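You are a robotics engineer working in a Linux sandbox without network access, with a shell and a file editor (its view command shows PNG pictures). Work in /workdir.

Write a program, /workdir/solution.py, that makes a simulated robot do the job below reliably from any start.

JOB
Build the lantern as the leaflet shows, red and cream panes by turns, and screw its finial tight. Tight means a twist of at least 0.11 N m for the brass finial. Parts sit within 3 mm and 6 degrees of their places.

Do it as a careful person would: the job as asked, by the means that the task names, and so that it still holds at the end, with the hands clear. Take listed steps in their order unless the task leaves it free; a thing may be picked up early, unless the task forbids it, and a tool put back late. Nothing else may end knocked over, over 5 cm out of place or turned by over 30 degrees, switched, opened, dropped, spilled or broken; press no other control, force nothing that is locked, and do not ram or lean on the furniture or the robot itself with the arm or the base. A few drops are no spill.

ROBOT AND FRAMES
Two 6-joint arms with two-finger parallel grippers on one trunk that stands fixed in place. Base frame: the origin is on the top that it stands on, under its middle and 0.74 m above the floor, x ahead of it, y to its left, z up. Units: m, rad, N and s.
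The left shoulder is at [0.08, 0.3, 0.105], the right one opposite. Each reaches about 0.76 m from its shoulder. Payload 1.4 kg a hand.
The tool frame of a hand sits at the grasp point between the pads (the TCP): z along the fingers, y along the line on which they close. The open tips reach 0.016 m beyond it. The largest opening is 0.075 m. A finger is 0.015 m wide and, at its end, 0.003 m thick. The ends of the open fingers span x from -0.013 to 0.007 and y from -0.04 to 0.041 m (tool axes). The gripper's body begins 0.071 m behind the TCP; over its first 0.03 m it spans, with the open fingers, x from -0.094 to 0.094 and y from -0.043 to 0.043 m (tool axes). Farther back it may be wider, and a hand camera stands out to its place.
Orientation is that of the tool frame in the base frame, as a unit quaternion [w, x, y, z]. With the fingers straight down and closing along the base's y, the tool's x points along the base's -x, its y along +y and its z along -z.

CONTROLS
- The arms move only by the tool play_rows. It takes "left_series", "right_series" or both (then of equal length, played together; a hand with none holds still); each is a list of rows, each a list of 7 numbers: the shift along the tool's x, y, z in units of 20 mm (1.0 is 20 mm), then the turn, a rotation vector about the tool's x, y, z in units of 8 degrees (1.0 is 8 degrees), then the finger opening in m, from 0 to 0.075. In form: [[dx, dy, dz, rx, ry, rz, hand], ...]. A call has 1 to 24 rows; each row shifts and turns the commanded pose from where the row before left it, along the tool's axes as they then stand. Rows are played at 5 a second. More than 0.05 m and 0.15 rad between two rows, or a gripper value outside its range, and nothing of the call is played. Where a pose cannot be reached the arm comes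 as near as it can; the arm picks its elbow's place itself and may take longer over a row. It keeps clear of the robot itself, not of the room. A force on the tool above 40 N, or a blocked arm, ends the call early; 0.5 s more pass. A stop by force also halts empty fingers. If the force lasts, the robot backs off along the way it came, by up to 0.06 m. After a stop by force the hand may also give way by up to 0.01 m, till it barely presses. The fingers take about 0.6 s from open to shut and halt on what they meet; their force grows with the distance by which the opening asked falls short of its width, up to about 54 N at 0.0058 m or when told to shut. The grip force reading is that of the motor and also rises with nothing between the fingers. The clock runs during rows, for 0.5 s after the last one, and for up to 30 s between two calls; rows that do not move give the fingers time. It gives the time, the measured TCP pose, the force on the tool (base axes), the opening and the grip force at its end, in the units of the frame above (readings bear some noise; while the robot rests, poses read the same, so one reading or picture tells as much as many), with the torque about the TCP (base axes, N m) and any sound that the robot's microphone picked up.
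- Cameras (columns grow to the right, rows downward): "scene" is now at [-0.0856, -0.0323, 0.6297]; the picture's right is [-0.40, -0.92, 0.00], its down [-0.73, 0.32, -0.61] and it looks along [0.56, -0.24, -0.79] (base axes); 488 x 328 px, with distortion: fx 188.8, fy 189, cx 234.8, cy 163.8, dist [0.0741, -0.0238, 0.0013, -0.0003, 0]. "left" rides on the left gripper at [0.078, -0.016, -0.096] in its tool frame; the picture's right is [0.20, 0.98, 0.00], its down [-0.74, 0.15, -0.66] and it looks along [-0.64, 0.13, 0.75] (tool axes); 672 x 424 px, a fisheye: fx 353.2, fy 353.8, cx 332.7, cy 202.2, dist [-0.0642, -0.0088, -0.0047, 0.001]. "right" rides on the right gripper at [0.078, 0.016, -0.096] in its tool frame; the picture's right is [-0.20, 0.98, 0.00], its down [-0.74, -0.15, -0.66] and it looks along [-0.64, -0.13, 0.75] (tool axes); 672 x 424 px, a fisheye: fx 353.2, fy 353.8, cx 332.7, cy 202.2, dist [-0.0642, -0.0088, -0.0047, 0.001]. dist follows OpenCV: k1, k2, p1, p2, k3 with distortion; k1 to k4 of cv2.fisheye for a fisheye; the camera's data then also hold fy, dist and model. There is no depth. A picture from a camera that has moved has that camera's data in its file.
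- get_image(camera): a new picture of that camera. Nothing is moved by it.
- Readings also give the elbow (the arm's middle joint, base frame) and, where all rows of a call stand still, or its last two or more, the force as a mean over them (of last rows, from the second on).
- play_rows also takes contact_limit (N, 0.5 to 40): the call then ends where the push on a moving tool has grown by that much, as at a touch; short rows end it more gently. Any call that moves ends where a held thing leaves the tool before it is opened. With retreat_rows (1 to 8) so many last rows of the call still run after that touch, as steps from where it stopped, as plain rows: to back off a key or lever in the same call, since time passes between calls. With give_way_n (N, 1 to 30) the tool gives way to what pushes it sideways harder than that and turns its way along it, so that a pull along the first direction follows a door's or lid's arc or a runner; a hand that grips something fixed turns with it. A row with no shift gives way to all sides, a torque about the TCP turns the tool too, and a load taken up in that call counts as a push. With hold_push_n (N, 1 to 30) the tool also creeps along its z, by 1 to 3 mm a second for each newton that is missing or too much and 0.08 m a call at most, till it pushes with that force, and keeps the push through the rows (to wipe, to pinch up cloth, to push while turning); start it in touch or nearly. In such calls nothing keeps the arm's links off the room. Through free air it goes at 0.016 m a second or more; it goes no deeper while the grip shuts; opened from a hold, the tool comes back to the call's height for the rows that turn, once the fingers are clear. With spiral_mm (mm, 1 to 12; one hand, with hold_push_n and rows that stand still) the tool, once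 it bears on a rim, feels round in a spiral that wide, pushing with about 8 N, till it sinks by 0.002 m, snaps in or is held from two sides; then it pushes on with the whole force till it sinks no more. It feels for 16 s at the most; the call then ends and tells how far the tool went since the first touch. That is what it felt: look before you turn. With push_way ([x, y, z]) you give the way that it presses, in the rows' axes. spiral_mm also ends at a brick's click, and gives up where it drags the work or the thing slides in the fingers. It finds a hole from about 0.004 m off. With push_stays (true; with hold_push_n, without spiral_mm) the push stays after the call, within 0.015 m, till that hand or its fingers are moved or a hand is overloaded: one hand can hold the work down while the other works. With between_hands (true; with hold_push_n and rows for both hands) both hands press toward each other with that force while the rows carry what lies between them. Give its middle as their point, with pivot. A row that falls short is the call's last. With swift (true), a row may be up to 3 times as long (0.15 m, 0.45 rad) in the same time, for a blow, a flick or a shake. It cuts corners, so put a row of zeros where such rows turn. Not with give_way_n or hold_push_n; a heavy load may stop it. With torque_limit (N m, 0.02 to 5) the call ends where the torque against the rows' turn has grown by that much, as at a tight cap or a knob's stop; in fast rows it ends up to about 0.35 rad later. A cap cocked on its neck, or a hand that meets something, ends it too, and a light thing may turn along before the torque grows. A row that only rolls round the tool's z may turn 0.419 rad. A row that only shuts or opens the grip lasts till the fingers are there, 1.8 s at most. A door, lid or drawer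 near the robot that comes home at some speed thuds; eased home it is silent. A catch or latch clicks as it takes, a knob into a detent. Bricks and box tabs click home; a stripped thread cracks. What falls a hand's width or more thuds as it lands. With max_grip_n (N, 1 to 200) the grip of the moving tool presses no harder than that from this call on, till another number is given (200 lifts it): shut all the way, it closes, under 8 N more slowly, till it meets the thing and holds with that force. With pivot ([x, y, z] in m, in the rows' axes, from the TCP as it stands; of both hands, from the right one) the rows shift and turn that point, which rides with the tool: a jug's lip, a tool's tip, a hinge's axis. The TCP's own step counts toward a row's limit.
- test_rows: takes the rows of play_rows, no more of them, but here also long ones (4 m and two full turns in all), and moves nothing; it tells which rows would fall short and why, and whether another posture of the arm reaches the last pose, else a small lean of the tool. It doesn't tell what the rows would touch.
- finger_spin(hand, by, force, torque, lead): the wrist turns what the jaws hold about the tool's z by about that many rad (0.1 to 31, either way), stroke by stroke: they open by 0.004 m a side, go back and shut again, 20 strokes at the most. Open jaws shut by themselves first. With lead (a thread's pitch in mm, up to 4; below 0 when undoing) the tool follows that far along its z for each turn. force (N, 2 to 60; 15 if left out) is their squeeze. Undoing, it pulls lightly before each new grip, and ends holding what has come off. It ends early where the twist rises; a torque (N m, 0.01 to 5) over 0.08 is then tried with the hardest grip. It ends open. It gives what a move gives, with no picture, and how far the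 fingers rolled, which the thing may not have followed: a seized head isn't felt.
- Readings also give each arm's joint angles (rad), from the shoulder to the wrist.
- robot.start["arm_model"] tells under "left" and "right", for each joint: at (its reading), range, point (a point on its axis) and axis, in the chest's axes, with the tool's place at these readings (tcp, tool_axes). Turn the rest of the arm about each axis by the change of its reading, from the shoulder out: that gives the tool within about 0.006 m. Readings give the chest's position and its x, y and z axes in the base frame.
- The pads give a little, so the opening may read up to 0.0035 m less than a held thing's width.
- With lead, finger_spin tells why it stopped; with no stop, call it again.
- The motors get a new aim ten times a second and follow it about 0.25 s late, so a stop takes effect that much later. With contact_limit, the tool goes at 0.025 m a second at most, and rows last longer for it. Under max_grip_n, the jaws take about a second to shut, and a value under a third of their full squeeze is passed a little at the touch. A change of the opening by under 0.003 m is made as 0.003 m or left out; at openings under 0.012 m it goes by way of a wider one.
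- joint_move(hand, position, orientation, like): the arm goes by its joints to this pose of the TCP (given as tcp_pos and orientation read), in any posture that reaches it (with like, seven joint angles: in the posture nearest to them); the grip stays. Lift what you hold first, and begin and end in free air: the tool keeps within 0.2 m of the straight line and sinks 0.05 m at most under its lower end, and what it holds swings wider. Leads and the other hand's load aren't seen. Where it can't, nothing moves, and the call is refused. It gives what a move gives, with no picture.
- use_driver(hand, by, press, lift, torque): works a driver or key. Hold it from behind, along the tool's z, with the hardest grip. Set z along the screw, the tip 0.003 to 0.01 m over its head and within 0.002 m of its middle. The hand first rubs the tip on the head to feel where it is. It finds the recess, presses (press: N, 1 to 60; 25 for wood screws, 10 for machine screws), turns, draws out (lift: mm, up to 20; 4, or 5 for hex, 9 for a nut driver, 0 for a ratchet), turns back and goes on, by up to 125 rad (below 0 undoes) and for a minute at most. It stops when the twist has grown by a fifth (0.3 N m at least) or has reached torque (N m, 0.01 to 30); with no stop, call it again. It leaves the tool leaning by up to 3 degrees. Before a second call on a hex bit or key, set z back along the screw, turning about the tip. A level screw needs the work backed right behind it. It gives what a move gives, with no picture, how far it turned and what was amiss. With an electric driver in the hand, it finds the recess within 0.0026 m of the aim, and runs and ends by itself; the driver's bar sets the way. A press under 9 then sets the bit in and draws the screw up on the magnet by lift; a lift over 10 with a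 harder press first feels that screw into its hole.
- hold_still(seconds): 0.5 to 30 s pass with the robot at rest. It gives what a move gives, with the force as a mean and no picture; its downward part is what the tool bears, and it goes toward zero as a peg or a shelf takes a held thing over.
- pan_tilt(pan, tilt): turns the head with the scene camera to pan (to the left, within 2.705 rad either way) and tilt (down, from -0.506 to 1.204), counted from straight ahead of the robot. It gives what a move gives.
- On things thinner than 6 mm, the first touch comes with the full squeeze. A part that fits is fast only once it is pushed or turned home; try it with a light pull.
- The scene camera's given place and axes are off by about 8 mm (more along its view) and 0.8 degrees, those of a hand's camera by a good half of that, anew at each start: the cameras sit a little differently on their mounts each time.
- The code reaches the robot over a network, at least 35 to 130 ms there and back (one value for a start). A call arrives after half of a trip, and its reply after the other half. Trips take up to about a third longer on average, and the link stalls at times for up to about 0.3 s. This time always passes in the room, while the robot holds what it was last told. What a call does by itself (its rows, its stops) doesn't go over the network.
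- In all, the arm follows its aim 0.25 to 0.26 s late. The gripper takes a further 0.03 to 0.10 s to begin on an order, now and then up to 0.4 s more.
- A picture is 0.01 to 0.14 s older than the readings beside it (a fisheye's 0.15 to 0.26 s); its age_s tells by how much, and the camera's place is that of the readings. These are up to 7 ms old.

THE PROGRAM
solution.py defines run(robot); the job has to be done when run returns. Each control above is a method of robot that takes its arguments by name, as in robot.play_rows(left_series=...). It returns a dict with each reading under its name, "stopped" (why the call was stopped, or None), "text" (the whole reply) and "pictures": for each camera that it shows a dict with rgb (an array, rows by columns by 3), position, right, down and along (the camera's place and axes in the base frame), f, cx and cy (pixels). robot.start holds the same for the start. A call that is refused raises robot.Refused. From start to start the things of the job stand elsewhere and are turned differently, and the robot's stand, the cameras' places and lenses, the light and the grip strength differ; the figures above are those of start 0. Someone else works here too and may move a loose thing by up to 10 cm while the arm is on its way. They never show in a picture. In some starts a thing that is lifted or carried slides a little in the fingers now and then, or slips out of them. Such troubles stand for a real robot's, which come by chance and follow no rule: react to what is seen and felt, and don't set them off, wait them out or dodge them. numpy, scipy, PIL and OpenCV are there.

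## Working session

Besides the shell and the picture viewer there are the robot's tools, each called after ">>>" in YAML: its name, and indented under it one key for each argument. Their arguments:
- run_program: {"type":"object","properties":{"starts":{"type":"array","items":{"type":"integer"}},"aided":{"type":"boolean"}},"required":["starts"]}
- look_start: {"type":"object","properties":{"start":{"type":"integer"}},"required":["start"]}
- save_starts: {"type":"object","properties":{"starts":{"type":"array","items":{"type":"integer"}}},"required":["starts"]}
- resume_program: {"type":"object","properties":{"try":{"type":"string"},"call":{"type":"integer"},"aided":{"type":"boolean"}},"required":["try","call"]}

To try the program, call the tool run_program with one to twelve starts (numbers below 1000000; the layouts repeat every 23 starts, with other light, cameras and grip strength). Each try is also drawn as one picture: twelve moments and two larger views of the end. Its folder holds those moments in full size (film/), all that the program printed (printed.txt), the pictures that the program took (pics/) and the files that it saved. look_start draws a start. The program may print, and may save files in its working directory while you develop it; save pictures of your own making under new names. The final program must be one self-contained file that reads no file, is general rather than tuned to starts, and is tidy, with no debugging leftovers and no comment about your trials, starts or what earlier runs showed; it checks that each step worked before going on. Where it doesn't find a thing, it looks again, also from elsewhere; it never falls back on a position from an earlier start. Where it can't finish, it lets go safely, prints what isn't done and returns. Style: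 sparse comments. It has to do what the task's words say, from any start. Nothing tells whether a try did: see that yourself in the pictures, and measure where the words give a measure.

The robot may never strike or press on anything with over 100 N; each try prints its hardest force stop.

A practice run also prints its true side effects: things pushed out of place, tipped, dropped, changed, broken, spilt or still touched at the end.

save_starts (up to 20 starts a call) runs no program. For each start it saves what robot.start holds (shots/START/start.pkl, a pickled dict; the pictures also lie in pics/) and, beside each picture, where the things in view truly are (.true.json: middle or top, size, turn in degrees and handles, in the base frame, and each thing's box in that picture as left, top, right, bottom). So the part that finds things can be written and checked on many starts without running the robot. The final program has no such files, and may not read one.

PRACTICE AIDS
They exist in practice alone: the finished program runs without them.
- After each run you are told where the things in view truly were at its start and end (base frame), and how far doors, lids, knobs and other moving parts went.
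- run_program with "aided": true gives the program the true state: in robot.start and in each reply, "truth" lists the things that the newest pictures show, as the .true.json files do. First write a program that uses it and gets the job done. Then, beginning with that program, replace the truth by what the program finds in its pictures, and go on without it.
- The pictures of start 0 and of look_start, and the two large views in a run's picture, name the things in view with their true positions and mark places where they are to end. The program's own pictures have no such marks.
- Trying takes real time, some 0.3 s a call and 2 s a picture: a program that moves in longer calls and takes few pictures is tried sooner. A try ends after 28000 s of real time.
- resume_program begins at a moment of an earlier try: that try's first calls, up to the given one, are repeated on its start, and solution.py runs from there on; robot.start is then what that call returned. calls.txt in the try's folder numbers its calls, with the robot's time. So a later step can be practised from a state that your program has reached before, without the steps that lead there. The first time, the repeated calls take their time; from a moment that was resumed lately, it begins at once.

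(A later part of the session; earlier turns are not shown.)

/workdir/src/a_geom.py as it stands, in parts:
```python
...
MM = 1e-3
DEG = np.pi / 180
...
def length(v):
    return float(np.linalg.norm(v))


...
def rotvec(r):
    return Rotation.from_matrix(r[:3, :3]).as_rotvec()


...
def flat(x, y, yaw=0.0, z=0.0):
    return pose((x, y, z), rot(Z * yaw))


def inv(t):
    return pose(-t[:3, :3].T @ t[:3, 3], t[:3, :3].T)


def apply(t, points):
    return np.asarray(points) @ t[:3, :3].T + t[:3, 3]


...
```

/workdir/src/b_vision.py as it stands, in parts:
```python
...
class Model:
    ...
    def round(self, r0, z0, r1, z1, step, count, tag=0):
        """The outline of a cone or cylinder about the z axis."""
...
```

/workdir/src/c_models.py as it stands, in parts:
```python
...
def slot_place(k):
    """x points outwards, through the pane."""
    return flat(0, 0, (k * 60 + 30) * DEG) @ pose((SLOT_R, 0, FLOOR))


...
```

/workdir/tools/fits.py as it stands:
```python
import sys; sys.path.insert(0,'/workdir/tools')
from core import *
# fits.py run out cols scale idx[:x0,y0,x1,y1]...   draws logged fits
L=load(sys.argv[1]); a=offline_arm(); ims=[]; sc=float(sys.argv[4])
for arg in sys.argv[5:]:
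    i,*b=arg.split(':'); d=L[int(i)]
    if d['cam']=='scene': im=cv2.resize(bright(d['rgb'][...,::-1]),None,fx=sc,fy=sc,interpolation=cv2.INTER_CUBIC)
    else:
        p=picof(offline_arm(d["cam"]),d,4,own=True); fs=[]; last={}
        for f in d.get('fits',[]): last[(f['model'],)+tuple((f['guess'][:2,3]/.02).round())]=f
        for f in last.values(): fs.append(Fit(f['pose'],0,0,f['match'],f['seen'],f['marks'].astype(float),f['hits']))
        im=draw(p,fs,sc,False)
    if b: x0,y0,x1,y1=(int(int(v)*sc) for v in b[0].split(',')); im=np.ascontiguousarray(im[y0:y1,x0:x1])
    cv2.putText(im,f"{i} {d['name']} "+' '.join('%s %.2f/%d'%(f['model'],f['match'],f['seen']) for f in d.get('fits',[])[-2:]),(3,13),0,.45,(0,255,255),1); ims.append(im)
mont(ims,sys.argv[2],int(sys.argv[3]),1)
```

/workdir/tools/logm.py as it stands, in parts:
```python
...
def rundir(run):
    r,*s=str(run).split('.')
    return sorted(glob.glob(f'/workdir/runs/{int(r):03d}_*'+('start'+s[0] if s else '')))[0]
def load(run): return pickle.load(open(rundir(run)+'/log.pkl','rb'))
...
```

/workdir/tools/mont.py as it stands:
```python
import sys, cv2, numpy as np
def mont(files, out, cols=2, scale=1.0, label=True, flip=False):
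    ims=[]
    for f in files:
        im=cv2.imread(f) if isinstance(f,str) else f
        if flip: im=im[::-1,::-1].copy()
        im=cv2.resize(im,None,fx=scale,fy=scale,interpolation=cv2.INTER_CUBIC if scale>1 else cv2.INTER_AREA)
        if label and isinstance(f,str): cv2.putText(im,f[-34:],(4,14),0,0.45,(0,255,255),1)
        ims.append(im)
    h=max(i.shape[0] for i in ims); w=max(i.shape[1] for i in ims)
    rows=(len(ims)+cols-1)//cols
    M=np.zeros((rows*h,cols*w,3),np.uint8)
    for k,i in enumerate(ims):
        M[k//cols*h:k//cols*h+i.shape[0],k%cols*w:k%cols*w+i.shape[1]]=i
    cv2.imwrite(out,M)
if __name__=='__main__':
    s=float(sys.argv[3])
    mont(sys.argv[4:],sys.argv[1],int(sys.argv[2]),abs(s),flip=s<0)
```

>>> run_program:
  starts: [2,3,5,7,8,11]
  aided: true

```text
start 2: the program ran to its end; ended at 692 s after 551 calls; force stops 0; side effects: none; picture: runs/034_start2/film.png
truly, at the start (base frame, m): lantern base middle [0.409, -0.203, 0.016], turned 83.0 degrees; electric candle middle [0.261, -0.203, 0.033], turned -155.0 degrees; lantern post middle [0.207, 0.069, 0.075], turned -90.0 degrees; red silk pane middle [0.227, -0.382, 0.069], turned -90.0 degrees; lantern post middle [0.207, 0.023, 0.075], turned -90.0 degrees; cream silk pane middle [0.362, -0.382, 0.069], turned -90.0 degrees; lantern post middle [0.207, -0.023, 0.075], turned -90.0 degrees; red silk pane middle [0.272, -0.382, 0.069], turned -90.0 degrees; lantern post middle [0.253, 0.069, 0.075], turned -90.0 degrees; cream silk pane middle [0.407, -0.382, 0.069], turned -90.0 degrees; lantern post middle [0.253, 0.023, 0.075], turned -90.0 degrees; red silk pane middle [0.317, -0.382, 0.069], turned -90.0 degrees; lantern post middle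 [0.253, -0.023, 0.075], turned -90.0 degrees; cream silk pane middle [0.452, -0.382, 0.069], turned -90.0 degrees; lantern roof middle [0.399, 0.027, 0.034], turned -99.0 degrees; brass finial middle [0.412, -0.493, 0.012], turned -87.0 degrees
truly, at the end (base frame, m): lantern base middle [0.299, -0.218, 0.016], turned 79.0 degrees; electric candle middle [0.298, -0.218, 0.051], turned 179.0 degrees; lantern post middle [0.244, -0.172, 0.092], turned -146.0 degrees; red silk pane middle [0.342, -0.168, 0.084], turned -41.0 degrees; lantern post middle [0.312, -0.148, 0.092], turned -130.0 degrees; cream silk pane middle [0.364, -0.231, 0.084], turned 79.0 degrees; lantern post middle [0.367, -0.194, 0.092], turned -131.0 degrees; red silk pane middle [0.32, -0.281, 0.084], turned 19.0 degrees; lantern post middle [0.231, -0.242, 0.092], turned -131.0 degrees; cream silk pane middle [0.279, -0.163, 0.084], turned 19.0 degrees; lantern post middle [0.286, -0.289, 0.092], turned -146.0 degrees; red silk pane middle [0.235, -0.206, 0.084], turned 79.0 degrees; lantern post middle [0.353, -0.265, 0.092], turned -144.0 degrees; cream silk pane middle [0.452, -0.382, 0.069], turned -90.0 degrees; lantern roof middle [0.399, 0.027, 0.034], turned -99.0 degrees; brass finial middle [0.412, -0.493, 0.012], turned -87.0 degrees
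TROUBLE after 13 install Trouble("the hand can't get at the pane")
steps 13 t692 c551

start 3: the program ran to its end; ended at 1341 s after 895 calls; force stops 0; side effects: none; picture: runs/034_start3/film.png
truly, at the start (base frame, m): lantern base middle [0.348, -0.185, 0.016], turned 87.0 degrees; electric candle middle [0.206, -0.153, 0.033], turned 88.0 degrees; lantern post middle [0.207, 0.069, 0.075], turned -90.0 degrees; red silk pane middle [0.227, -0.382, 0.069], turned -90.0 degrees; lantern post middle [0.207, 0.023, 0.075], turned -90.0 degrees; cream silk pane middle [0.362, -0.382, 0.069], turned -90.0 degrees; lantern post middle [0.207, -0.023, 0.075], turned -90.0 degrees; red silk pane middle [0.272, -0.382, 0.069], turned -90.0 degrees; lantern post middle [0.253, 0.069, 0.075], turned -90.0 degrees; cream silk pane middle [0.407, -0.382, 0.069], turned -90.0 degrees; lantern post middle [0.253, 0.023, 0.075], turned -90.0 degrees; red silk pane middle [0.317, -0.382, 0.069], turned -90.0 degrees; lantern post middle [0.253, -0.023, 0.075], turned -90.0 degrees; cream silk pane middle [0.452, -0.382, 0.069], turned -90.0 degrees; lantern roof middle [0.378, 0.026, 0.034], turned -91.0 degrees; brass finial middle [0.383, -0.504, 0.012], turned -41.0 degrees
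truly, at the end (base frame, m): lantern base middle [0.32, -0.198, 0.016], turned 82.0 degrees; electric candle middle [0.32, -0.198, 0.051], turned 65.0 degrees; lantern post middle [0.272, -0.143, 0.093], turned -131.0 degrees; red silk pane middle [0.357, -0.152, 0.084], turned -38.0 degrees; lantern post middle [0.341, -0.126, 0.092], turned -109.0 degrees; cream silk pane middle [0.378, -0.207, 0.084], turned 82.0 degrees; red silk pane middle [0.34, -0.262, 0.086], turned 22.0 degrees; lantern post middle [0.251, -0.211, 0.093], turned -131.0 degrees; cream silk pane middle [0.301, -0.143, 0.085], turned 22.0 degrees; lantern post middle [0.3, -0.262, 0.093], turned 95.0 degrees; red silk pane middle [0.263, -0.183, 0.086], turned 83.0 degrees; cream silk pane middle [0.278, -0.238, 0.087], turned -37.0 degrees; lantern roof middle [0.32, -0.191, 0.188], turned -116.0 degrees; brass finial middle [0.32, -0.191, 0.233], turned 161.0 degrees; model leg middle [0.271, 0.348, 0.033], turned -90.0 degrees; model leg middle [0.319, 0.348, 0.033], turned -90.0 degrees
steps 19 t1328 c895

start 5: the program ran to its end; ended at 1485 s after 1050 calls; force stops 0; side effects: none; picture: runs/034_start5/film.png
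truly, at the start (base frame, m): lantern base middle [0.269, -0.208, 0.016], turned 74.0 degrees; electric candle middle [0.419, -0.281, 0.033], turned -138.0 degrees; lantern post middle [0.207, 0.069, 0.075], turned -90.0 degrees; red silk pane middle [0.227, -0.382, 0.069], turned -90.0 degrees; lantern post middle [0.207, 0.023, 0.075], turned -90.0 degrees; cream silk pane middle [0.362, -0.382, 0.069], turned -90.0 degrees; lantern post middle [0.207, -0.023, 0.075], turned -90.0 degrees; red silk pane middle [0.272, -0.382, 0.069], turned -90.0 degrees; lantern post middle [0.253, 0.069, 0.075], turned -90.0 degrees; cream silk pane middle [0.407, -0.382, 0.069], turned -90.0 degrees; lantern post middle [0.253, 0.023, 0.075], turned -90.0 degrees; red silk pane middle [0.317, -0.382, 0.069], turned -90.0 degrees; lantern post middle [0.253, -0.023, 0.075], turned -90.0 degrees; cream silk pane middle [0.452, -0.382, 0.069], turned -90.0 degrees; lantern roof middle [0.406, 0.029, 0.034], turned -86.0 degrees; brass finial middle [0.396, -0.481, 0.012], turned -38.0 degrees
truly, at the end (base frame, m): lantern base middle [0.304, -0.187, 0.016], turned 85.0 degrees; electric candle middle [0.304, -0.188, 0.051], turned -97.0 degrees; lantern post middle [0.298, -0.259, 0.092], turned -136.0 degrees; cream silk pane middle [0.366, -0.193, 0.084], turned 85.0 degrees; red silk pane middle [0.33, -0.244, 0.084], turned 25.0 degrees; lantern post middle [0.239, -0.218, 0.092], turned -128.0 degrees; cream silk pane middle [0.277, -0.132, 0.084], turned 25.0 degrees; lantern post middle [0.245, -0.146, 0.092], turned -80.0 degrees; red silk pane middle [0.246, -0.183, 0.084], turned 85.0 degrees; lantern post middle [0.31, -0.116, 0.092], turned -125.0 degrees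; cream silk pane middle [0.268, -0.238, 0.084], turned -35.0 degrees; lantern roof middle [0.304, -0.187, 0.187], turned -95.0 degrees; brass finial middle [0.304, -0.187, 0.232], turned -178.0 degrees; model leg middle [0.319, 0.348, 0.033], turned -90.0 degrees; model leg middle [0.271, 0.348, 0.033], turned -90.0 degrees; model leg middle [0.367, 0.348, 0.033], turned -90.0 degrees
steps 19 t1474 c1050

start 7: the program ran to its end; ended at 1703 s after 1245 calls; force stops 0; side effects: none; picture: runs/034_start7/film.png
truly, at the start (base frame, m): lantern base middle [0.36, -0.206, 0.016], turned 23.0 degrees; electric candle middle [0.148, -0.435, 0.033], turned 3.0 degrees; lantern post middle [0.207, 0.069, 0.075], turned -90.0 degrees; red silk pane middle [0.227, -0.382, 0.069], turned -90.0 degrees; lantern post middle [0.207, 0.023, 0.075], turned -90.0 degrees; cream silk pane middle [0.362, -0.382, 0.069], turned -90.0 degrees; lantern post middle [0.207, -0.023, 0.075], turned -90.0 degrees; red silk pane middle [0.272, -0.382, 0.069], turned -90.0 degrees; lantern post middle [0.253, 0.069, 0.075], turned -90.0 degrees; cream silk pane middle [0.407, -0.382, 0.069], turned -90.0 degrees; lantern post middle [0.253, 0.023, 0.075], turned -90.0 degrees; red silk pane middle [0.317, -0.382, 0.069], turned -90.0 degrees; lantern post middle [0.253, -0.023, 0.075], turned -90.0 degrees; cream silk pane middle [0.452, -0.382, 0.069], turned -90.0 degrees; lantern roof middle [0.365, 0.031, 0.034], turned -92.0 degrees; brass finial middle [0.277, -0.491, 0.012], turned -167.0 degrees
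truly, at the end (base frame, m): lantern base middle [0.319, -0.222, 0.016], turned 18.0 degrees; lantern post middle [0.266, -0.173, 0.092], turned -115.0 degrees; red silk pane middle [0.361, -0.175, 0.084], turned -43.0 degrees; lantern post middle [0.335, -0.151, 0.092], turned -133.0 degrees; red silk pane middle [0.339, -0.285, 0.084], turned 18.0 degrees; lantern post middle [0.251, -0.243, 0.092], turned -151.0 degrees; cream silk pane middle [0.301, -0.166, 0.084], turned 18.0 degrees; lantern post middle [0.303, -0.292, 0.092], turned -117.0 degrees; red silk pane middle [0.259, -0.209, 0.084], turned 77.0 degrees; cream silk pane middle [0.277, -0.267, 0.084], turned -42.0 degrees; lantern roof middle [0.32, -0.221, 0.187], turned -103.0 degrees; brass finial middle [0.32, -0.221, 0.232], turned 173.0 degrees; model leg middle [0.319, 0.348, 0.033], turned -90.0 degrees; model leg middle [0.271, 0.348, 0.033], turned -90.0 degrees; model leg middle [0.367, 0.348, 0.033], turned -90.0 degrees; model leg middle [0.223, 0.348, 0.033], turned -90.0 degrees
steps 19 t1691 c1245

start 8: the program ran to its end; ended at 102 s after 55 calls; force stops 0; side effects: ln candle is still touched; picture: runs/034_start8/film.png
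truly, at the start (base frame, m): lantern base middle [0.386, -0.192, 0.016], turned 71.0 degrees; electric candle middle [0.177, -0.303, 0.033], turned 80.0 degrees; lantern post middle [0.207, 0.069, 0.075], turned -90.0 degrees; red silk pane middle [0.227, -0.382, 0.069], turned -90.0 degrees; lantern post middle [0.207, 0.023, 0.075], turned -90.0 degrees; cream silk pane middle [0.362, -0.382, 0.069], turned -90.0 degrees; lantern post middle [0.207, -0.023, 0.075], turned -90.0 degrees; red silk pane middle [0.272, -0.382, 0.069], turned -90.0 degrees; lantern post middle [0.253, 0.069, 0.075], turned -90.0 degrees; cream silk pane middle [0.407, -0.382, 0.069], turned -90.0 degrees; lantern post middle [0.253, 0.023, 0.075], turned -90.0 degrees; red silk pane middle [0.317, -0.382, 0.069], turned -90.0 degrees; lantern post middle [0.253, -0.023, 0.075], turned -90.0 degrees; cream silk pane middle [0.452, -0.382, 0.069], turned -90.0 degrees; lantern roof middle [0.414, 0.037, 0.034], turned 11.0 degrees; brass finial middle [0.237, -0.494, 0.012], turned -103.0 degrees
truly, at the end (base frame, m): lantern base middle [0.288, -0.211, 0.016], turned 72.0 degrees; electric candle middle [0.388, -0.192, 0.069], turned 77.0 degrees; lantern post middle [0.207, 0.069, 0.075], turned -90.0 degrees; red silk pane middle [0.227, -0.382, 0.069], turned -90.0 degrees; lantern post middle [0.207, 0.023, 0.075], turned -90.0 degrees; cream silk pane middle [0.362, -0.382, 0.069], turned -90.0 degrees; lantern post middle [0.207, -0.023, 0.075], turned -90.0 degrees; red silk pane middle [0.272, -0.382, 0.069], turned -90.0 degrees; lantern post middle [0.253, 0.069, 0.075], turned -90.0 degrees; cream silk pane middle [0.407, -0.382, 0.069], turned -90.0 degrees;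 lantern post middle [0.253, 0.023, 0.075], turned -90.0 degrees; red silk pane middle [0.317, -0.382, 0.069], turned -90.0 degrees; lantern post middle [0.253, -0.023, 0.075], turned -90.0 degrees; cream silk pane middle [0.452, -0.382, 0.069], turned -90.0 degrees; lantern roof middle [0.414, 0.037, 0.034], turned 11.0 degrees; brass finial middle [0.237, -0.494, 0.012], turned -103.0 degrees
TROUBLE after 0 put candle Lost('the base is not where it was')
steps 0 t102 c55

start 11: the program ran to its end; ended at 1823 s after 1327 calls; force stops 0; side effects: none; picture: runs/034_start11/film.png
truly, at the start (base frame, m): lantern base middle [0.232, -0.317, 0.016], turned -105.0 degrees; electric candle middle [0.437, -0.59, 0.033], turned -99.0 degrees; lantern post middle [0.207, -0.031, 0.075], turned -90.0 degrees; red silk pane middle [0.227, -0.482, 0.069], turned -90.0 degrees; lantern post middle [0.207, -0.077, 0.075], turned -90.0 degrees; cream silk pane middle [0.362, -0.482, 0.069], turned -90.0 degrees; lantern post middle [0.207, -0.123, 0.075], turned -90.0 degrees; red silk pane middle [0.272, -0.482, 0.069], turned -90.0 degrees; lantern post middle [0.253, -0.031, 0.075], turned -90.0 degrees; cream silk pane middle [0.411, -0.482, 0.069], turned -90.0 degrees; lantern post middle [0.253, -0.077, 0.075], turned -90.0 degrees; red silk pane middle [0.317, -0.482, 0.069], turned -90.0 degrees; lantern post middle [0.253, -0.123, 0.075], turned -90.0 degrees; cream silk pane middle [0.452, -0.482, 0.069], turned -90.0 degrees; lantern roof middle [0.401, -0.091, 0.034], turned -87.0 degrees; brass finial middle [0.241, -0.577, 0.012], turned 46.0 degrees
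truly, at the end (base frame, m): lantern base middle [0.33, -0.325, 0.016], turned -126.0 degrees; electric candle middle [0.329, -0.325, 0.051], turned -136.0 degrees; lantern post middle [0.287, -0.384, 0.092], turned -172.0 degrees; cream silk pane middle [0.38, -0.363, 0.084], turned 54.0 degrees; red silk pane middle [0.323, -0.387, 0.084], turned -7.0 degrees; lantern post middle [0.258, -0.318, 0.092], turned -144.0 degrees; cream silk pane middle [0.336, -0.264, 0.084], turned -7.0 degrees; lantern post middle [0.3, -0.26, 0.092], turned -158.0 degrees; red silk pane middle [0.279, -0.289, 0.084], turned 54.0 degrees; lantern post middle [0.371, -0.267, 0.092], turned -113.0 degrees; cream silk pane middle [0.272, -0.35, 0.084], turned -66.0 degrees; lantern roof middle [0.329, -0.325, 0.187], turned -126.0 degrees; brass finial middle [0.329, -0.325, 0.232], turned 175.0 degrees; model leg middle [0.319, 0.248, 0.033], turned -90.0 degrees; model leg middle [0.271, 0.248, 0.033], turned -90.0 degrees; model leg middle [0.367, 0.248, 0.033], turned -90.0 degrees
steps 19 t1810 c1327
```

```bash
cd /workdir && cat > tools/brief.py <<'EOF'
import sys,re,glob
# one line per step: taps, notable events
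for d in sys.argv[1:]:
  for f in sorted(glob.glob('/workdir/runs/%s*/trace.txt'%d)):
    print('==',f.split('/')[-2]); out=[]; cur=None
    for l in open(f):
        l=l.rstrip()
        if l.startswith('TAKE'):
            cur=[l.split()[1][:4],0,0,l.split()[-1]]; out.append(cur)
        elif cur and l.startswith('  lower') and ' False' in l and not cur[2]: cur[1]+=1
        elif cur and l.startswith('  lower') and ' True' in l: cur[2]=1
        elif cur and 'steer failed' in l: cur.append('S')
        elif l.startswith('   [') and 'torque grew' not in l or l.startswith('!'): out.append([l[:170]])
        elif l.startswith('base ['): out.append(['\n'+l])
    print(' '.join(('%s%d%s'%(o[0],o[1],''.join(o[4:])) if len(o)>1 else '\n'+o[0]+'\n') for o in out).replace('\n\n','\n'))
EOF
python3 tools/brief.py 034; tail -22 runs/034_start2/trace.txt | cut -c1-200; cat runs/034_start8/trace.txt | cut -c1-200
```

```text
== 034_start11
cand7 base0 post0 post0 post0 post0 post0 post0 pane0 pane0 pane0 pane0 pane0 pane17SSSSSSSSSS roof0 fini0 
base [0.33, -0.325] -126.0 | po0 [1 0 0] 0 | pa1 [ 0 -1  0] 0 | pa0 [0 0 0] 0 | po5 [0 1 0] 0 | pa3 [-1  0  0] 0 | po4 [0 1 0] 0 | pa4 [0 1 0] 0 | po3 [-1  1  0] 0 | pa5 [ 1 -1  0] 0 | roof [  1.  -1. 187.] yaw 0 tilt 0

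== 034_start2
cand0 base0 post0 post0 post0 post0 post0 post0 pane0 pane0 pane1 pane4 pane0
== 034_start3
cand0 base0 post0 post0 post0 post0 post0 post0 pane0 pane0 pane0 pane0 pane0 pane1 roof0 fini0 
base [0.32, -0.198] 82.0 | po1 [  0 -14   1] 12 | pa5 [-3 -1  0] 4 | po0 [  2 -11   0] 9 | pa4 [-4 -1  0] 4 | pa3 [ 4 -5  2] 7 | po2 [ -3 -14   1] 13 | pa0 [-4 -3  1] 4 | po3 [ -6 -11   1] 11 | pa1 [-4 -7  2] 7 | pa2 [-5 -8  3] 9 | roof [  7.   1. 188.] yaw -18 tilt 0

== 034_start5
cand0 base0 post0 post0 post0 post0 post0 post0 pane0 pane0 pane0 pane7 pane0 pane8 roof0 fini0 
base [0.304, -0.187] 85.0 | po3 [0 0 0] 0 | po4 [0 0 0] 0 | pa4 [ 0 -1  0] 0 | pa3 [ 0 -1  0] 0 | po2 [0 1 0] 0 | pa0 [-1  1  0] 0 | po1 [0 0 0] 0 | pa1 [-4  1  0] 4 | po0 [-1  0  0] 0 | pa2 [0 0 0] 0 | roof [ -0.   0. 187.] yaw -0 tilt 0

== 034_start7
cand0 base0 post0 post0 post0 post0 post0 post0 pane0 pane0 pane0 pane1S pane0 pane12SSSSSSSSSSSS roof0 fini0 fini0 
base [0.319, -0.222] 18.0 | po2 [ 0 -1  0] 0 | pa0 [1 0 0] 0 | po1 [ 1 -1  0] 0 | pa4 [4 0 0] 4 | po3 [-1 -1  0] 0 | pa1 [-4  0  0] 4 | po4 [ 0 -1  0] 0 | pa2 [-1  0  0] 0 | po5 [0 0 0] 0 | pa3 [-1 -1  0] 0 | roof [  1.   1. 187.] yaw -1 tilt 0

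== 034_start8
cand0
TAKE pane [ 422.6 -372. ] tilt 20 h 0.122 t640 c508
  see 84 [ 0.8 -2.5 -0.   0.   0.   0.3] 0.77/75 true-est [-16.4  -7.6   1. ] tilt 0/0.0
  see 85 [ 0.4 -0.2  0.5 -0.1 -0.1  0. ] 0.63/82 true-est [-16.7  -7.4   0.6] tilt 0/0.1
  taken  0.0041 54.7
 PUT t659 c520
  lantern 86 [ 0.9  0.7 -0.5  0.2  0.   0. ] 0.65/324 true-est [-12.7  -8.    0.5]
  held 86 [0.  0.2 0.  0.1 0.  0. ] 0.40/62 used true-est [-13.5  -8.4  -2. ] tilt 0/0.2
  lantern 87 [ 0.5  0.1  0.4 -0.1 -0.2 -0.1] 0.72/300 true-est [-13.1  -8.3   0.1]
  lower [ 0.4 -1.  15.4] -> [-0.  -0.5  6.9] True F 0.1 t682 c541
  lower [ 0.2 -0.6  2.4] -> [-0.4 -1.   3. ] False F 4.2 t686 c544
  lantern 88 [0.1 0.3 0.1 0.  0.1 0.1] 0.64/421 true-est [-13.1  -8.6  -0.1]
  DONE  true-est [-11.8 -12.   -0.3] tilt 4/0.2
Traceback (most recent call last):
  File "solution.py", line 2083, in probe
    NAME[0]=step.__name__; save(w,'state_c%d.pkl'%CALLS[0]); step(*args); done+=1
                                                             ~~~~^^^^^^^
  File "solution.py", line 1779, in install
    g = self.best_hold(part, self.base.pose @ seat)
  File "solution.py", line 1615, in best_hold
    raise Trouble(f"the hand can't get at the {part.name}")
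<run_path>.Trouble: the hand can't get at the pane

TAKE candle [ 169.1 -299.3] tilt 8 h 0.040 t73 c42
  see 18 [ 0.  -0.7 -0.   0.  -0.2 -0. ] 0.86/119 true-est [ 7.9 -2.9  0.1] tilt 0/0.4
  see 19 [-0.2 -0.4  0.1 -0.2 -0.2  0. ] 0.66/116 true-est [ 8.3 -2.5 -0. ] tilt 0/0.3
  held 20 [ 0.1  0.2  0.1  0.  -0.1 -0. ] 0.67/75 used true-est [ 7.6 -3.1 -0.1] tilt 0/0.2
  taken  0.037 18.1
 PUT t98 c51
  lantern 21 [-1.9 -0.9 -0.4 -0.  -0.1  0. ] 0.02/270 true-est [-90.  -25.6   0. ]
  DONE the base is not where it was true-est [10.  -6.6 18. ] tilt 1/0.0
Traceback (most recent call last):
  File "solution.py", line 2083, in probe
    NAME[0]=step.__name__; save(w,'state_c%d.pkl'%CALLS[0]); step(*args); done+=1
                                                             ~~~~^^^^^^^
  File "solution.py", line 1785, in install
    self.put(seat, self.base)
    ~~~~~~~~^^^^^^^^^^^^^^^^^
  File "solution.py", line 2009, in g
    try: r=f(self,*a,**k)
           ~^^^^^^^^^^^^^
  File "solution.py", line 1719, in put
    see_host(pic)
    ~~~~~~~~^^^^^
  File "solution.py", line 2009, in g
    try: r=f(self,*a,**k)
           ~^^^^^^^^^^^^^
  File "solution.py", line 1641, in see_lantern
    raise Lost(self.base)
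<run_path>.Lost: the base is not where it was
```

```bash
cd /workdir && head -22 runs/034_start11/trace.txt | cut -c1-170; echo ...; awk '/TAKE pane/{n++} n==6' runs/034_start11/trace.txt | head -50 | cut -c1-170
```

```text
TAKE candle [ 434.2 -594.9] tilt 16 h 0.040 t78 c43
  see 18 [ 0.8  0.2  0.4 -0.1  0.3  0.4] 0.53/111 true-est [ 2.   4.7 -0.3] tilt 0/0.1
  see 19 [ 0.4  0.5  0.7 -0.2 -0.2  0.1] 0.55/111 true-est [ 1.7  4.1 -1. ] tilt 0/0.3
  held 20 [ 1.  -0.3 -0.6  0.1  0.7  0. ] 0.60/72 used true-est [0.8 4.9 0.8] tilt 0/0.9
  taken  0.0372 16.9
 PUT t116 c66
  lantern 21 [ 1.  -0.5  0.5 -0.2 -0.   0. ] 0.92/268 true-est [-0.   3.4 -0.5]
  held 21 [-0.2  0.1  0.   0.1  1.   0. ] 0.65/71 kept true-est [-0.6  0.9  1. ] tilt 1/0.8
  lantern 22 [-0.7  0.6 -0.5  0.2  0.1 -0.1] 0.93/270 true-est [0.7 3.  0.1]
  lower [ 0.4 -1.6 12. ] -> [ 0.1 -1.7 12. ] False F 0.1 t132 c79
  lower [ 0.9 -0.9 12.7] -> [ 0.3 -0.1  7.8] False F 0.6 t142 c90
  lower [ 1.2 -3.6 12.7] -> [ 1.  -2.8 10.9] False F 0.3 t150 c99
  lower [ 0.2  0.5 12.4] -> [ 0.3  2.  10.1] False F 0.1 t157 c107
  lower [ 1.7 -2.  12.5] -> [ 1.6 -1.8 12. ] False F -1.1 t166 c117
  lower [-0.4 -2.6 12.3] -> [-0.8 -0.7  5.8] False F 1.1 t178 c132
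  lower [ 1.9  0.8 12.6] -> [1.5 2.2 9.5] False F 2.9 t193 c149
  lower [-0.1 -1.  13.2] -> [-0.2 -0.3  3.7] True F -0.4 t204 c162
  lower [-0.5 -0.1 -0.9] -> [-0.5 -0.7 -0.7] False F 4.9 t208 c165
  lantern 23 [ 0.7 -0.3  0.2 -0.  -0.1 -0. ] 0.87/315 true-est [ 0.   3.1 -0.1]
  DONE  true-est [-1.  1.  0.] tilt 0/0.0
TAKE base [ 232.  -320.1] tilt 4 h 0.038 t215 c170
  see 24 [-0.3  1.  -0.5  0.1 -0.   0.3] 0.90/279 true-est [ 0.5 -0.9  0.5] tilt 0/0.1
...
TAKE pane [ 449.3 -486.9] tilt 25 h 0.122 t788 c605
  see 89 [ 2.5 -1.   0.6 -0.  -0.1  0.6] 0.73/71 true-est [-0.9  2.5  0.9] tilt 0/0.1
  see 90 [-0.6  1.3  0.1 -0.1  0.1 -0.1] 0.68/80 true-est [-0.4  1.2  0.7] tilt 0/0.1
  taken  0.004 58.2
 PUT t806 c618
  lantern 91 [-0.4 -0.1 -0.2  0.   0.1  0.4] 0.81/258 true-est [ 1.6  3.5 -0.2]
  held 91 [-0.2 -3.3  1.  -0.7  0.2  0. ] 0.62/60 used true-est [-1.2  2.5 -0.1] tilt 0/0.6
  lantern 92 [ 0.7 -0.4 -0.1 -0.1 -0.  -0.2] 0.62/286 true-est [ 1.   4.  -0.1]
  lower [ 1.5 -1.2 15.9] -> [ 0.8 -1.4 13.8] False F 2.4 t832 c642
  lower [ 0.9 -0.1 16.1] -> [ 0.7 -0.4 13.4] False F 4.6 t838 c649
  lower [ 1.9 -0.1 15.9] -> [ 1.5 -0.4 13.9] False F 2.9 t844 c656
  lower [ 0.4 -1.8 15.6] -> [-0.4 -1.4 12.5] False F 3.0 t854 c667
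  lower [ 1.9 -2.4 16.3] -> [ 1.2 -2.  13.9] False F 2.4 t863 c677
  lower [ 1.3  0.7 15.9] -> [ 0.4 -0.3 13.5] False F 3.0 t873 c689
  lower [ 0.3 -0.2 17. ] -> [ 0.1 -0.4 13.1] False F 2.9 t878 c694
  steer failed [-0.9  0.3 -0.3] [ -7. -20. 114.  71. 110.  60.] t891 c709
  lantern 93 [-0.3 -0.   0.  -0.   0.1 -0.1] 0.54/275 true-est [ 1.2  4.  -0.1]
  lower [ 2.4 -1.1 16.1] -> [ 2.  -1.2 13.8] False F 2.1 t904 c725
  lower [ 0.6 -2.  15. ] -> [ 0.1 -1.5 12.6] False F 2.3 t912 c734
  lower [ 2.1  0.7 16.2] -> [ 0.5 -0.1 13.5] False F 2.6 t919 c742
  lower [ 0.8  1.  16. ] -> [ 0.   0.3 13.4] False F 3.6 t926 c750
  lower [-0.6 -1.2 14.6] -> [-1.  -1.5 12.7] False F 2.3 t934 c759
  lower [ 2.1 -2.2 14.5] -> [ 1.3 -2.3 13.6] False F 2.7 t944 c771
  lower [ 1.  -3.6 15.5] -> [ 1.  -3.7 13.9] False F 3.7 t954 c782
  lower [ 2.5  0.6 14.7] -> [ 2.4 -0.  13.8] False F 4.3 t966 c796
  lantern 94 [-0.3  0.2 -0.7 -0.   0.1  0.1] 0.53/280 true-est [1.5 3.7 0.5]
  lower [ 1.3 -0.6 16.7] -> [ 1.6 -0.7 14.4] False F 5.0 t977 c809
  steer failed [-0.9  1.6 -0.8] [ -2. -17. 113.  73. 114.  61.] t990 c824
  steer failed [-0.5  0.6  0.1] [ -1. -20. 115.  72. 114.  61.] t1004 c840
  steer failed [-0.6  0.9 -0.5] [ -2. -18. 113.  73. 114.  61.] t1019 c856
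  steer failed [-0.5  1.   0.5] [ -2. -19. 114.  72. 114.  61.] t1034 c872
  steer failed [-0.7  1.  -0.6] [ -1. -18. 113.  73. 114.  61.] t1048 c888
  steer failed [-0.4  1.4 -0.8] [ -2. -18. 113.  73. 114.  61.] t1062 c904
  steer failed [-0.6  1.3 -0.6] [ -2. -17. 113.  73. 114.  61.] t1076 c920
  steer failed [-0.9  1.  -0.4] [ -1. -17. 113.  73. 114.  61.] t1091 c936
  lantern 95 [ 0.5  0.4  0.9  0.1 -0.2 -0.3] 0.62/293 true-est [ 0.9  3.3 -0.4]
  steer failed [-0.2  1.6 -0.1] [  3. -17. 113.  74. 117.  61.] t1104 c952
  lower [ 1.6  1.6 16.2] -> [ 0.7  0.4 13.9] False F 3.3 t1120 c968
  lower [-0.3 -3.  14.7] -> [-1.5 -2.3  4.4] True F -0.6 t1132 c982
  lower [-1.1 -2.1  0.1] -> [-1.  -2.6  0.3] False F 3.0 t1136 c985
  lantern 96 [ 0.3 -0.6  0.3 -0.1  0.1  0.1] 0.58/350 true-est [ 0.7  4.  -0.6]
  DONE  true-est [ 0.   0.7 -0.2] tilt 0/0.2
  lantern 97 [-1.9  1.7 -0.7  0.2 -0.1  0.2] 0.68/312 true-est [2.4 2.2 0.1]
TAKE roof [401.7 -95.9] tilt 26 h 0.056 t1147 c992
  see 98 [ 0.2  0.6  0.2 -0.1 -0.2  0.1] 0.81/209 true-est [-2.9  2.1 -0.3] tilt 0/0.2
  see 99 [-0.   0.1  1.2  0.1 -0.2 -0.1] 0.76/201 true-est [-2.7  2.2 -1.5] tilt 0/0.3
  held 100 [-0.7  0.6 -0.5  0.3  0.1 -0.1] 0.74/188 used true-est [-2.4  1.7 -2. ] tilt 0/0.1
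  taken  0.0291 45.1
 PUT t1164 c1005
  lower [-0.   1.4 15.8] -> [ 0.3 -0.9  4.8] True F -1.7 t1183 c1021
```

```bash
cd /workdir && awk '/TAKE roof/{n++} n==1' runs/034_start3/trace.txt | cut -c1-200; grep -h "DONE\|TAKE pane" runs/034_start{2,5,7}/trace.txt | grep -A1 "TAKE pane" | grep -v "^--" | paste - - | cut -c1-150
```

```text
TAKE roof [372.4  23.8] tilt 20 h 0.056 t730 c576
  see 95 [ 0.1  1.2  1.7 -0.  -0.5 -0.2] 0.82/222 true-est [-1.6  0.9 -1.6] tilt 0/0.5
  see 96 [-0.8 -0.5 -1.1  0.1  0.3  0. ] 0.74/194 true-est [-1.3  1.7 -0.5] tilt 0/0.3
  held 97 [-0.   0.4  0.2  0.1 -0.   0. ] 0.72/185 used true-est [-0.4  1.  -1.9] tilt 0/0.5
  taken  0.0291 54.9
 PUT t742 c585
  lower [ 0.1  1.  14.3] -> [ 0.2 -1.3  5.4] True F -2.8 t756 c596
  lower [ 0.6 -1.9  0.8] -> [ 0.6 -3.3  0.1] False F 0.9 t762 c601
  lantern 98 [ 0.6 -0.2 -0.6 -0.1 -0.1  0.2] 0.87/210 true-est [7.4 0.2 0.5]
  DONE  true-est [1.5 0.9 0. ] tilt 0/0.2
TAKE finial [ 386.4 -491.6] tilt 52 h 0.017 t773 c628
  see 105 [ 0.  -0.  -0.7 -0.5 -0.4  0. ] 0.82/62 true-est [ 2.4  2.2 -0.6] tilt 90/89.3
  see 106 [-0.3 -0.5 -1.2 -0.1 -0.  -0. ] 0.78/63 true-est [ 1.9  1.  -0.8] tilt 90/89.2
  held 107 [-0.1  0.2  0.1  0.1 -0.4  0. ] 0.80/35 used true-est [ 1.3  0.4 -1.2] tilt 90/88.9
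  taken  0.0236 26.2
 PUT t817 c638
  roof 108 [-0.3 -0.4  0.2  0.1  0.1 -0.3] 0.66/172
  held 108 [-0.3  0.2  0.1  0.  -0.1  0. ] 0.79/33 kept true-est [ 0.8  0.4 -0.5] tilt 0/0.3
  roof 109 [-0.2 -0.1 -0.1  0.2 -0.  -0. ] 0.67/180
  lower [0.3 1.9 8. ] -> [ 0.2 -2.   0.3] True F -0.1 t833 c652
  roof 110 [-0.5 -1.1  0.1  0.2  0.2 -0.3] 0.85/112
  DONE  true-est [ 1.4  1.2 -0.1] tilt 0/0.1
  roof 111 [-0.3 -0.7  1.   0.2 -0.1 -0.1] 0.75/181
  gap 6.3 0.64/61 [([0.321, -0.198, 0.238], 179.0, 0), ([0.321, -0.198, 0.187], -98.0, 0)] t844 c660
  roof 112 [ 3.2  0.7  1.4  0.2  0.  -7.7] 0.75/183
  gap 5.3 0.81/62 [([0.323, -0.195, 0.237], -178.0, 0), ([0.323, -0.195, 0.188], -105.0, 0)] t907 c688
  roof 113 [ 1.8  1.9  1.4  0.1  0.1 -8. ] 0.75/190
  gap 4.4 0.81/62 [([0.321, -0.195, 0.236], -177.0, 0), ([0.321, -0.195, 0.188], -106.0, 0)] t973 c717
  roof 114 [ 0.9  2.1  1.6  0.1  0.1 -7.7] 0.76/190
  gap 3.4 0.82/62 [([0.32, -0.195, 0.235], -178.0, 0), ([0.32, -0.195, 0.188], -105.0, 0)] t1047 c754
  roof 115 [-0.7 -0.6  0.7 -0.   0.2 -0.9] 0.80/181
  gap 2.1 0.67/63 [([0.32, -0.198, 0.234], -172.0, 0), ([0.32, -0.198, 0.187], -98.0, 0)] t1120 c790
  roof 116 [ 1.8  2.4  1.3  0.   0.2 -8.4] 0.73/186
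  gap 1.3 0.59/64 [([0.321, -0.194, 0.233], -178.0, 0), ([0.321, -0.194, 0.188], -106.0, 0)] t1188 c820
  roof 117 [  4.8   0.5   1.3   0.   -0.1 -12.5] 0.72/181
  gap 0.2 0.61/62 [([0.324, -0.195, 0.232], -177.0, 0), ([0.324, -0.195, 0.188], -110.0, 0)] t1290 c866
   [screw_finial 1308.0] stopped in row 16 (right hand): the torque grew by the amount asked; the commanded pose is now the measured one
  stroke (54, -42, 0.5) True t1311 c877
  roof 118 [  1.5   4.5   0.8  -0.1   0.  -18.7] 0.71/187
  gap 0.4 0.56/61 [([0.321, -0.192, 0.232], 161.0, 0), ([0.321, -0.193, 0.188], -116.0, 0)] t1312 c879
   [screw_finial 1323.2] stopped in row 16 (right hand): the torque grew by the amount asked; the commanded pose is now the measured one
  stroke (54, -42, 0.5) True t1326 c888
base [0.32, -0.198] 82.0 | po1 [  0 -14   1] 12 | pa5 [-3 -1  0] 4 | po0 [  2 -11   0] 9 | pa4 [-4 -1  0] 4 | pa3 [ 4 -5  2] 7 | po2 [ -3 -14   1] 13 | pa0 [-4 -3  1] 4 | po3 [ -6 -11   1] 11 | pa1 [-
TAKE pane [ 242.6 -373.9] tilt 15 h 0.122 t402 c309	  DONE  true-est [-10.7  -5.4  -0.1] tilt 4/0.1
TAKE pane [ 287.6 -373.4] tilt 15 h 0.122 t454 c350	  DONE  true-est [-13.5 -13.   -0.5] tilt 4/0.1
TAKE pane [ 332.6 -372.9] tilt 15 h 0.122 t504 c391	  DONE  true-est [-15.   -7.8   0.3] tilt 2/0.3
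TAKE pane [ 377.6 -372.5] tilt 20 h 0.122 t562 c437	  DONE  true-est [-8.7 -9.4  0.2] tilt 4/0.2
TAKE pane [ 422.6 -372. ] tilt 20 h 0.122 t640 c508	  DONE  true-est [-11.8 -12.   -0.3] tilt 4/0.2
TAKE pane [ 228.7 -377.3] tilt 20 h 0.122 t412 c320	  DONE  true-est [ 0.   0.7 -0.2] tilt 0/0.2
TAKE pane [ 273.7 -377.1] tilt 15 h 0.122 t462 c353	  DONE  true-est [-0.6 -0.8 -0.2] tilt 0/0.3
TAKE pane [ 318.7 -376.9] tilt 15 h 0.122 t504 c388	  DONE  true-est [ 4.4 -0.6  0.2] tilt 4/0.3
TAKE pane [ 363.7 -376.7] tilt 20 h 0.122 t565 c437	  DONE  true-est [ 1.9 -1.4 -0.1] tilt 1/0.1
TAKE pane [ 408.7 -376.4] tilt 10 h 0.122 t671 c541	  DONE  true-est [-1.2  0.7 -0. ] tilt 2/0.2
TAKE pane [ 453.7 -376.2] tilt 20 h 0.116 t716 c572	  DONE  true-est [-0.6 -0.  -0.2] tilt 0/0.3
TAKE pane [ 226.1 -378.4] tilt 15 h 0.122 t425 c315	  DONE  true-est [-1.6 -0.2 -0.2] tilt 1/0.3
TAKE pane [ 271.1 -378.5] tilt 15 h 0.122 t476 c353	  DONE  true-est [ 0.3 -3.7 -0.1] tilt 4/0.2
TAKE pane [ 316.1 -378.5] tilt 15 h 0.122 t525 c392	  DONE  true-est [-0.7 -1.2  0.3] tilt 0/0.3
TAKE pane [ 361.1 -378.6] tilt 15 h 0.122 t571 c424	  DONE  true-est [ 3.2 -1.7 -0.1] tilt 4/0.1
TAKE pane [ 406.1 -378.6] tilt 10 h 0.122 t649 c492	  DONE  true-est [ 0.2 -4.5  0.1] tilt 4/0.3
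TAKE pane [ 451.1 -378.7] tilt 25 h 0.122 t695 c526	  DONE  true-est [-0.6 -0.3  0. ] tilt 1/0.1
```

```bash
cd /workdir/tools && cat logm.py | head -20; cat > panes.py <<'EOF'
import sys; sys.path.insert(0,'/workdir/tools')
from core import *
for run in sys.argv[1:]:
    L=load(run); B=None; series={}
    for i,d in enumerate(L):
        T=d.get('truth') or []
        b=[t for t in T if t['name']=='lantern base']
        if b: B=flat(*b[0]['centre'][:2],b[0]['yaw']*DEG)
        for t in T:
            if t['name'].endswith('silk pane') and B is not None:
                e=[apply(inv(B@slot_place(k)),t['centre'])-Z*.065 for k in range(6)]; k=int(np.argmin([length(x) for x in e]))
                if length(e[k])<.009: series.setdefault(k,[]).append('%d:%+d'%(i,round(e[k][0]/MM))+("'"*t['tilt']))
    print(run)
    for k,s in series.items(): print(' ',k,' '.join(s[:16]),'...',s[-1])
EOF
python3 panes.py 034.2 034.5 034.7 034.3
```

```text
import sys,pickle,glob,cv2,numpy as np
sys.path.insert(0,'/workdir/tools')
from mont import mont
# logm.py run[.start] out cols scale idx[:x0,y0,x1,y1]...
def rundir(run):
    r,*s=str(run).split('.')
    return sorted(glob.glob(f'/workdir/runs/{int(r):03d}_*'+('start'+s[0] if s else '')))[0]
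def load(run): return pickle.load(open(rundir(run)+'/log.pkl','rb'))
def bright(im): return (np.clip(im/255*1.3,0,1)**0.75*255).astype(np.uint8)
if __name__=='__main__':
    L=load(sys.argv[1]); ims=[]
    idx=sys.argv[5:] or [str(i) for i in range(len(L))]
    for a in idx:
        i,*b=a.split(':'); d=L[int(i)]
        im=bright(d['rgb'][...,::-1])
        if d['cam']!='scene': im=im[::-1,::-1]
        if b: x0,y0,x1,y1=map(int,b[0].split(',')); im=im[y0:y1,x0:x1]
        im=cv2.resize(im,None,fx=float(sys.argv[4]),fy=float(sys.argv[4]),interpolation=cv2.INTER_CUBIC if float(sys.argv[4])>1 else cv2.INTER_AREA)
        cv2.putText(im,f"{i} {d['name']}",(4,14),0,0.5,(0,255,255),1); ims.append(im)
    mont(ims,sys.argv[2],int(sys.argv[3]),1)
034.2
  5 68:+4'''' 69:+4'''' 70:+4'''' 71:+4'''' 72:+4'''' 73:+4'''' 74:+4'''' 75:+4'''' 76:+4'''' 77:+4'''' 78:+4'''' 79:+4'''' 80:+4'''' 81:+4'''' 82:+4'''' 83:+4'''' ... 90:+4''''
  3 73:+4'''' 74:+4'''' 75:+4'''' 76:+4'''' 77:+4'''' 78:+4'''' 79:+4'''' 80:+4'''' 81:+4'''' 82:+4'''' 83:+4'''' 84:+4'''' 85:+4'''' 86:+4'''' 87:+4'''' 88:+4'''' ... 90:+4''''
  1 78:+3'' 79:+3'' 80:+3'' 81:+3'' 82:+3'' 83:+3'' 84:+3'' 85:+3'' 86:+3'' 87:+3'' 88:+3''' 89:+3''' 90:+3''' ... 90:+3'''
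  4 83:+4'''' 84:+4'''' 85:+4'''' 86:+4'''' 87:+4'''' 88:+4'''' 89:+4'''' 90:+4'''' ... 90:+4''''
  0 88:-4'''' 89:-4'''' 90:-4'''' ... 90:-4''''
034.5
  5 68:+0 69:+0 70:+0 71:+0 72:-1 73:-1 74:-1 75:-1 76:-1 77:-1 78:-1 79:-1 80:-1 81:-1 82:-1 83:-1 ... 119:+0
  3 73:+0 74:+0 75:+0 76:+0 77:+0 78:+0 79:+0 80:+0 81:+0 82:+0 83:+0 84:+0 85:+0 86:+0 87:+0 88:+0 ... 120:+0
  1 78:-4'''' 79:-4'''' 80:-4'''' 81:-4'''' 82:-4'''' 83:-4'''' 84:-4'''' 85:-4'''' 86:-4'''' 87:-4'''' 88:-4'''' 89:-4'''' 90:-4'''' 91:-4'''' 92:-4'''' 93:-4'''' ... 120:-4''''
  4 83:+2' 84:+2' 85:+2' 86:+2' 87:+2' 88:+1 89:+1 90:+1 91:+1 92:+1 93:+0 94:+0 95:+0 96:+0 97:+0 98:+0 ... 120:+0
  0 88:+1'' 89:+1'' 90:+1'' 91:+1'' 92:+1'' 93:+1'' 94:+1'' 95:+1'' 96:+1'' 97:+1'' 98:+1'' 99:-1 100:-1 101:-1 102:-1 103:-1 ... 120:-1
  2 94:+0 95:+0 96:+0 97:+0 98:+0 99:+0 100:+0 101:+0 102:+0 103:+0 104:+0 105:+0 106:+0 107:+0 108:+0 109:+0 ... 120:+0
034.7
  0 68:-1' 69:-1' 70:-1' 71:-1' 72:-1' 73:+0 74:+0 75:+0 76:+0 77:+0 78:+0 79:+0 80:+0 81:+0 82:+0 83:+0 ... 125:+1
  4 73:+3'''' 74:+3'''' 75:+3'''' 76:+3'''' 77:+3'''' 78:+3'''' 79:+3'''' 80:+3'''' 81:+3'''' 82:+3'''' 83:+3'''' 84:+3'''' 85:+3'''' 86:+3'''' 87:+3'''' 88:+3'''' ... 125:+4''''
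  2 78:+1 79:+1 80:+1 81:+1 82:+0 83:+1 84:+1 85:+1 86:+1 87:+1 88:+1 89:+1 90:+1 91:+1 92:+1 93:+0 ... 125:-1
  5 83:+3'''' 84:+3'''' 85:+3'''' 86:+3'''' 87:+3'''' 88:+3'''' 89:+3'''' 90:+3'''' 91:+3'''' 92:+3'''' 93:+3'''' 94:+4'''' 95:+4'''' 96:+4'''' 97:+4'''' 98:+4'''' ... 124:+4''''
  1 88:-4'''' 89:-4'''' 90:-4'''' 91:-4'''' 92:-4'''' 93:-4'''' 94:-4'''' 95:-4'''' 96:-4'''' 97:-4'''' 98:-4'''' 99:-4'''' 100:-4'''' 101:-4'''' 102:-4'''' 103:-4'''' ... 125:-4''''
  3 95:+1' 96:+1' 97:+1' 98:+1' 99:+1' 100:+1' 101:+1' 102:+1' 103:+1' 104:+1' 105:+1' 106:+1' 107:-1 108:-1 109:-1 110:-1 ... 125:-1
034.3
  5 68:-1' 69:-1' 70:-1' 71:-1' 72:-1' 73:+0 74:+0 75:+0 76:+0 77:+0 78:+0 79:+0 80:+0 81:+0 82:+0 83:+0 ... 119:-3''''
  3 73:+4''' 74:+4''' 75:+4''' 76:+4''' 77:+4''' 78:+4'''' 79:+4'''' 80:+4'''' 81:+4'''' 82:+4'''' 83:+4'''' 84:+4'''' 85:+4'''' 86:+4'''' 87:+4'''' 88:+4'''' ... 119:+4'''''''
  1 78:-4'''' 79:-4'''' 80:-4'''' 81:-4'''' 82:-4'''' 83:-4'''' 84:-4'''' 85:-4'''' 86:-4'''' 87:-4'''' 88:-4'''' 89:-4'''' 90:-4'''' 91:-4'''' 92:-4'''' 93:-4'''' ... 119:-4'''''''
  4 83:-1' 84:-1' 85:-1' 86:-1' 87:-1' 88:+0 89:+0 90:+0 91:+0 92:+0 93:+0 94:+0 95:+0 96:+0 97:+0 98:+0 ... 119:-4''''
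  0 88:-1 89:-1 90:-1 91:-1 92:-1 93:-1 94:-1 95:-1 96:-1 97:-1 98:-1 99:-1 100:-1 101:-1 102:-1 103:-1 ... 119:-4''''
  2 93:+0 94:+0 95:+0 96:+0 97:+0 98:+0 99:+0 100:+0 101:+0 102:+0 103:+0 104:+0 105:+0 106:+0 107:+0 108:+0 ... 118:-5'''''''
```

```bash
cd /workdir && awk '/TAKE pane/{n++} n==1' runs/034_start2/trace.txt | cut -c1-170; sed -n 338,352p runs/034_start2/calls.txt | cut -c1-150; cd tools; python3 - <<'EOF'
from core import *
R=pickle.load(open(rundir('034.2')+'/rec.pkl','rb'))
for r in R:
    if 438<r['t']<455: print(r['t'],(r['tool'][:3,3]/MM).round(1),(rotvec(r['tool']@inv([x for x in R if x['t']>440][0]['tool']))/DEG).round(1),r['f'],r['T'],r['g'])
EOF
python3 fits.py 034.2 /workdir/view/a.png 3 1.6 66:150,0,560,424 67:150,0,560,424 68:150,0,560,424
```

```text
TAKE pane [ 242.6 -373.9] tilt 15 h 0.122 t402 c309
  see 64 [-0.2 -0.8  0.6  0.   0.3 -0.2] 0.70/80 true-est [-15.7  -7.3   0.4] tilt 0/0.3
  see 65 [ 0.5  1.6  0.8 -0.  -0.1  0. ] 0.76/84 true-est [-16.1  -8.9  -0.4] tilt 0/0.2
  taken  0.0041 54.9
 PUT t419 c321
  lantern 66 [ 0.5 -0.3 -0.6  0.  -0.2 -0. ] 0.69/588 true-est [-13.3  -8.4   0.7]
  held 66 [ 0.5 -2.   0.3 -0.4  0.1 -0.1] 0.58/69 used true-est [-12.5 -10.8  -0. ] tilt 0/0.4
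  lantern 67 [ 0.8 -0.2  0.7 -0.1 -0.3 -0. ] 0.78/544 true-est [-14.   -8.5   0. ]
  lower [ 0.4 -0.1 14.4] -> [-0.5 -0.3  6.1] True F -0.1 t444 c342
  lower [-0.6  0.1 -0.3] -> [-0.4 -0.1 -0.1] False F 2.6 t448 c345
  lantern 68 [-0.6 -0.9 -0.  -0.1  0.1 -0.1] 0.72/601 true-est [-13.8  -7.6   0. ]
  DONE  true-est [-10.7  -5.4  -0.1] tilt 4/0.1
338 441.5 s play_rows
339 442.2 s play_rows
340 443.0 s play_rows
341 443.8 s play_rows
342 444.5 s play_rows
343 446.9 s play_rows
344 447.7 s play_rows
345 448.4 s play_rows
346 449.2 s play_rows
347 451.2 s play_rows
348 452.3 s play_rows
349 454.5 s play_rows
350 454.6 s get_image
351 459.1 s play_rows
352 459.1 s get_image
438.8 [ 349.  -159.5  154.1] [-0.   0.1 -0. ] [2.5 0.6 1.4] [ 0.02 -0.01  0.  ] 0.0041
439.8 [ 349.  -159.5  154.1] [-0.   0.1 -0. ] [2.  1.2 1.7] [-0.05  0.02  0.02] 0.0041
440.7 [ 349.4 -159.3  154.1] [0. 0. 0.] [ 1.1  1.4 -0.4] [ 0.01  0.06 -0.03] 0.0041
441.5 [ 348.9 -159.5  154.5] [ 0.  -0.1  0. ] [2.4 0.8 1.8] [0.03 0.04 0.  ] 0.0041
442.2 [ 348.8 -159.6  153.6] [-0.1  0.3 -0. ] [-0.3 -1.   0.3] [0.   0.02 0.02] 0.0041
443.0 [ 349.7 -159.2  151.5] [-0.3  0.6 -0. ] [-0.6 -0.1  0.2] [0.01 0.   0.02] 0.0041
443.8 [ 350.5 -158.8  148.8] [-0.5  1.  -0. ] [-0.9 -0.1 -0.2] [ 0.   -0.03  0.01] 0.0041
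444.5 [ 351.4 -158.7  146.2] [-0.7  1.4 -0. ] [-1.7  0.5 -0.1] [0.   0.02 0.03] 0.0041
446.9 [ 349.  -159.9  139.8] [-0.1  0.4 -0. ] [1.9 1.6 2.3] [-0.07  0.   -0.04] 0.0041
447.7 [ 349.3 -159.8  140. ] [-0.1  0.4 -0. ] [-2.1 -1.3  2.1] [-0.04  0.   -0.06] 0.0041
448.4 [ 349.3 -159.8  140. ] [-0.1  0.4 -0. ] [-1.3 -0.2  2.6] [-0.05 -0.06  0.02] 0.0041
449.2 [ 349.2 -159.8  140.4] [-0.1  0.3 -0. ] [-1.4 -0.2 -1.1] [ 0.   -0.04  0.  ] 0.0041
451.2 [ 349.4 -159.4  140.4] [-0.1  0.3  0. ] [-1.  -0.7 -0.6] [0.   0.01 0.01] 0.0081
452.3 [ 349.2 -159.8  140.4] [-0.1  0.3 -0. ] [-0.6 -0.5 -1. ] [ 0.   -0.04  0.  ] 0.0222
454.5 [ 349.7 -159.8  178.1] [ 1.  -2.  -0.1] [ 0.4 -0.4 -1.5] [ 0.03 -0.04  0.03] 0.0222
```

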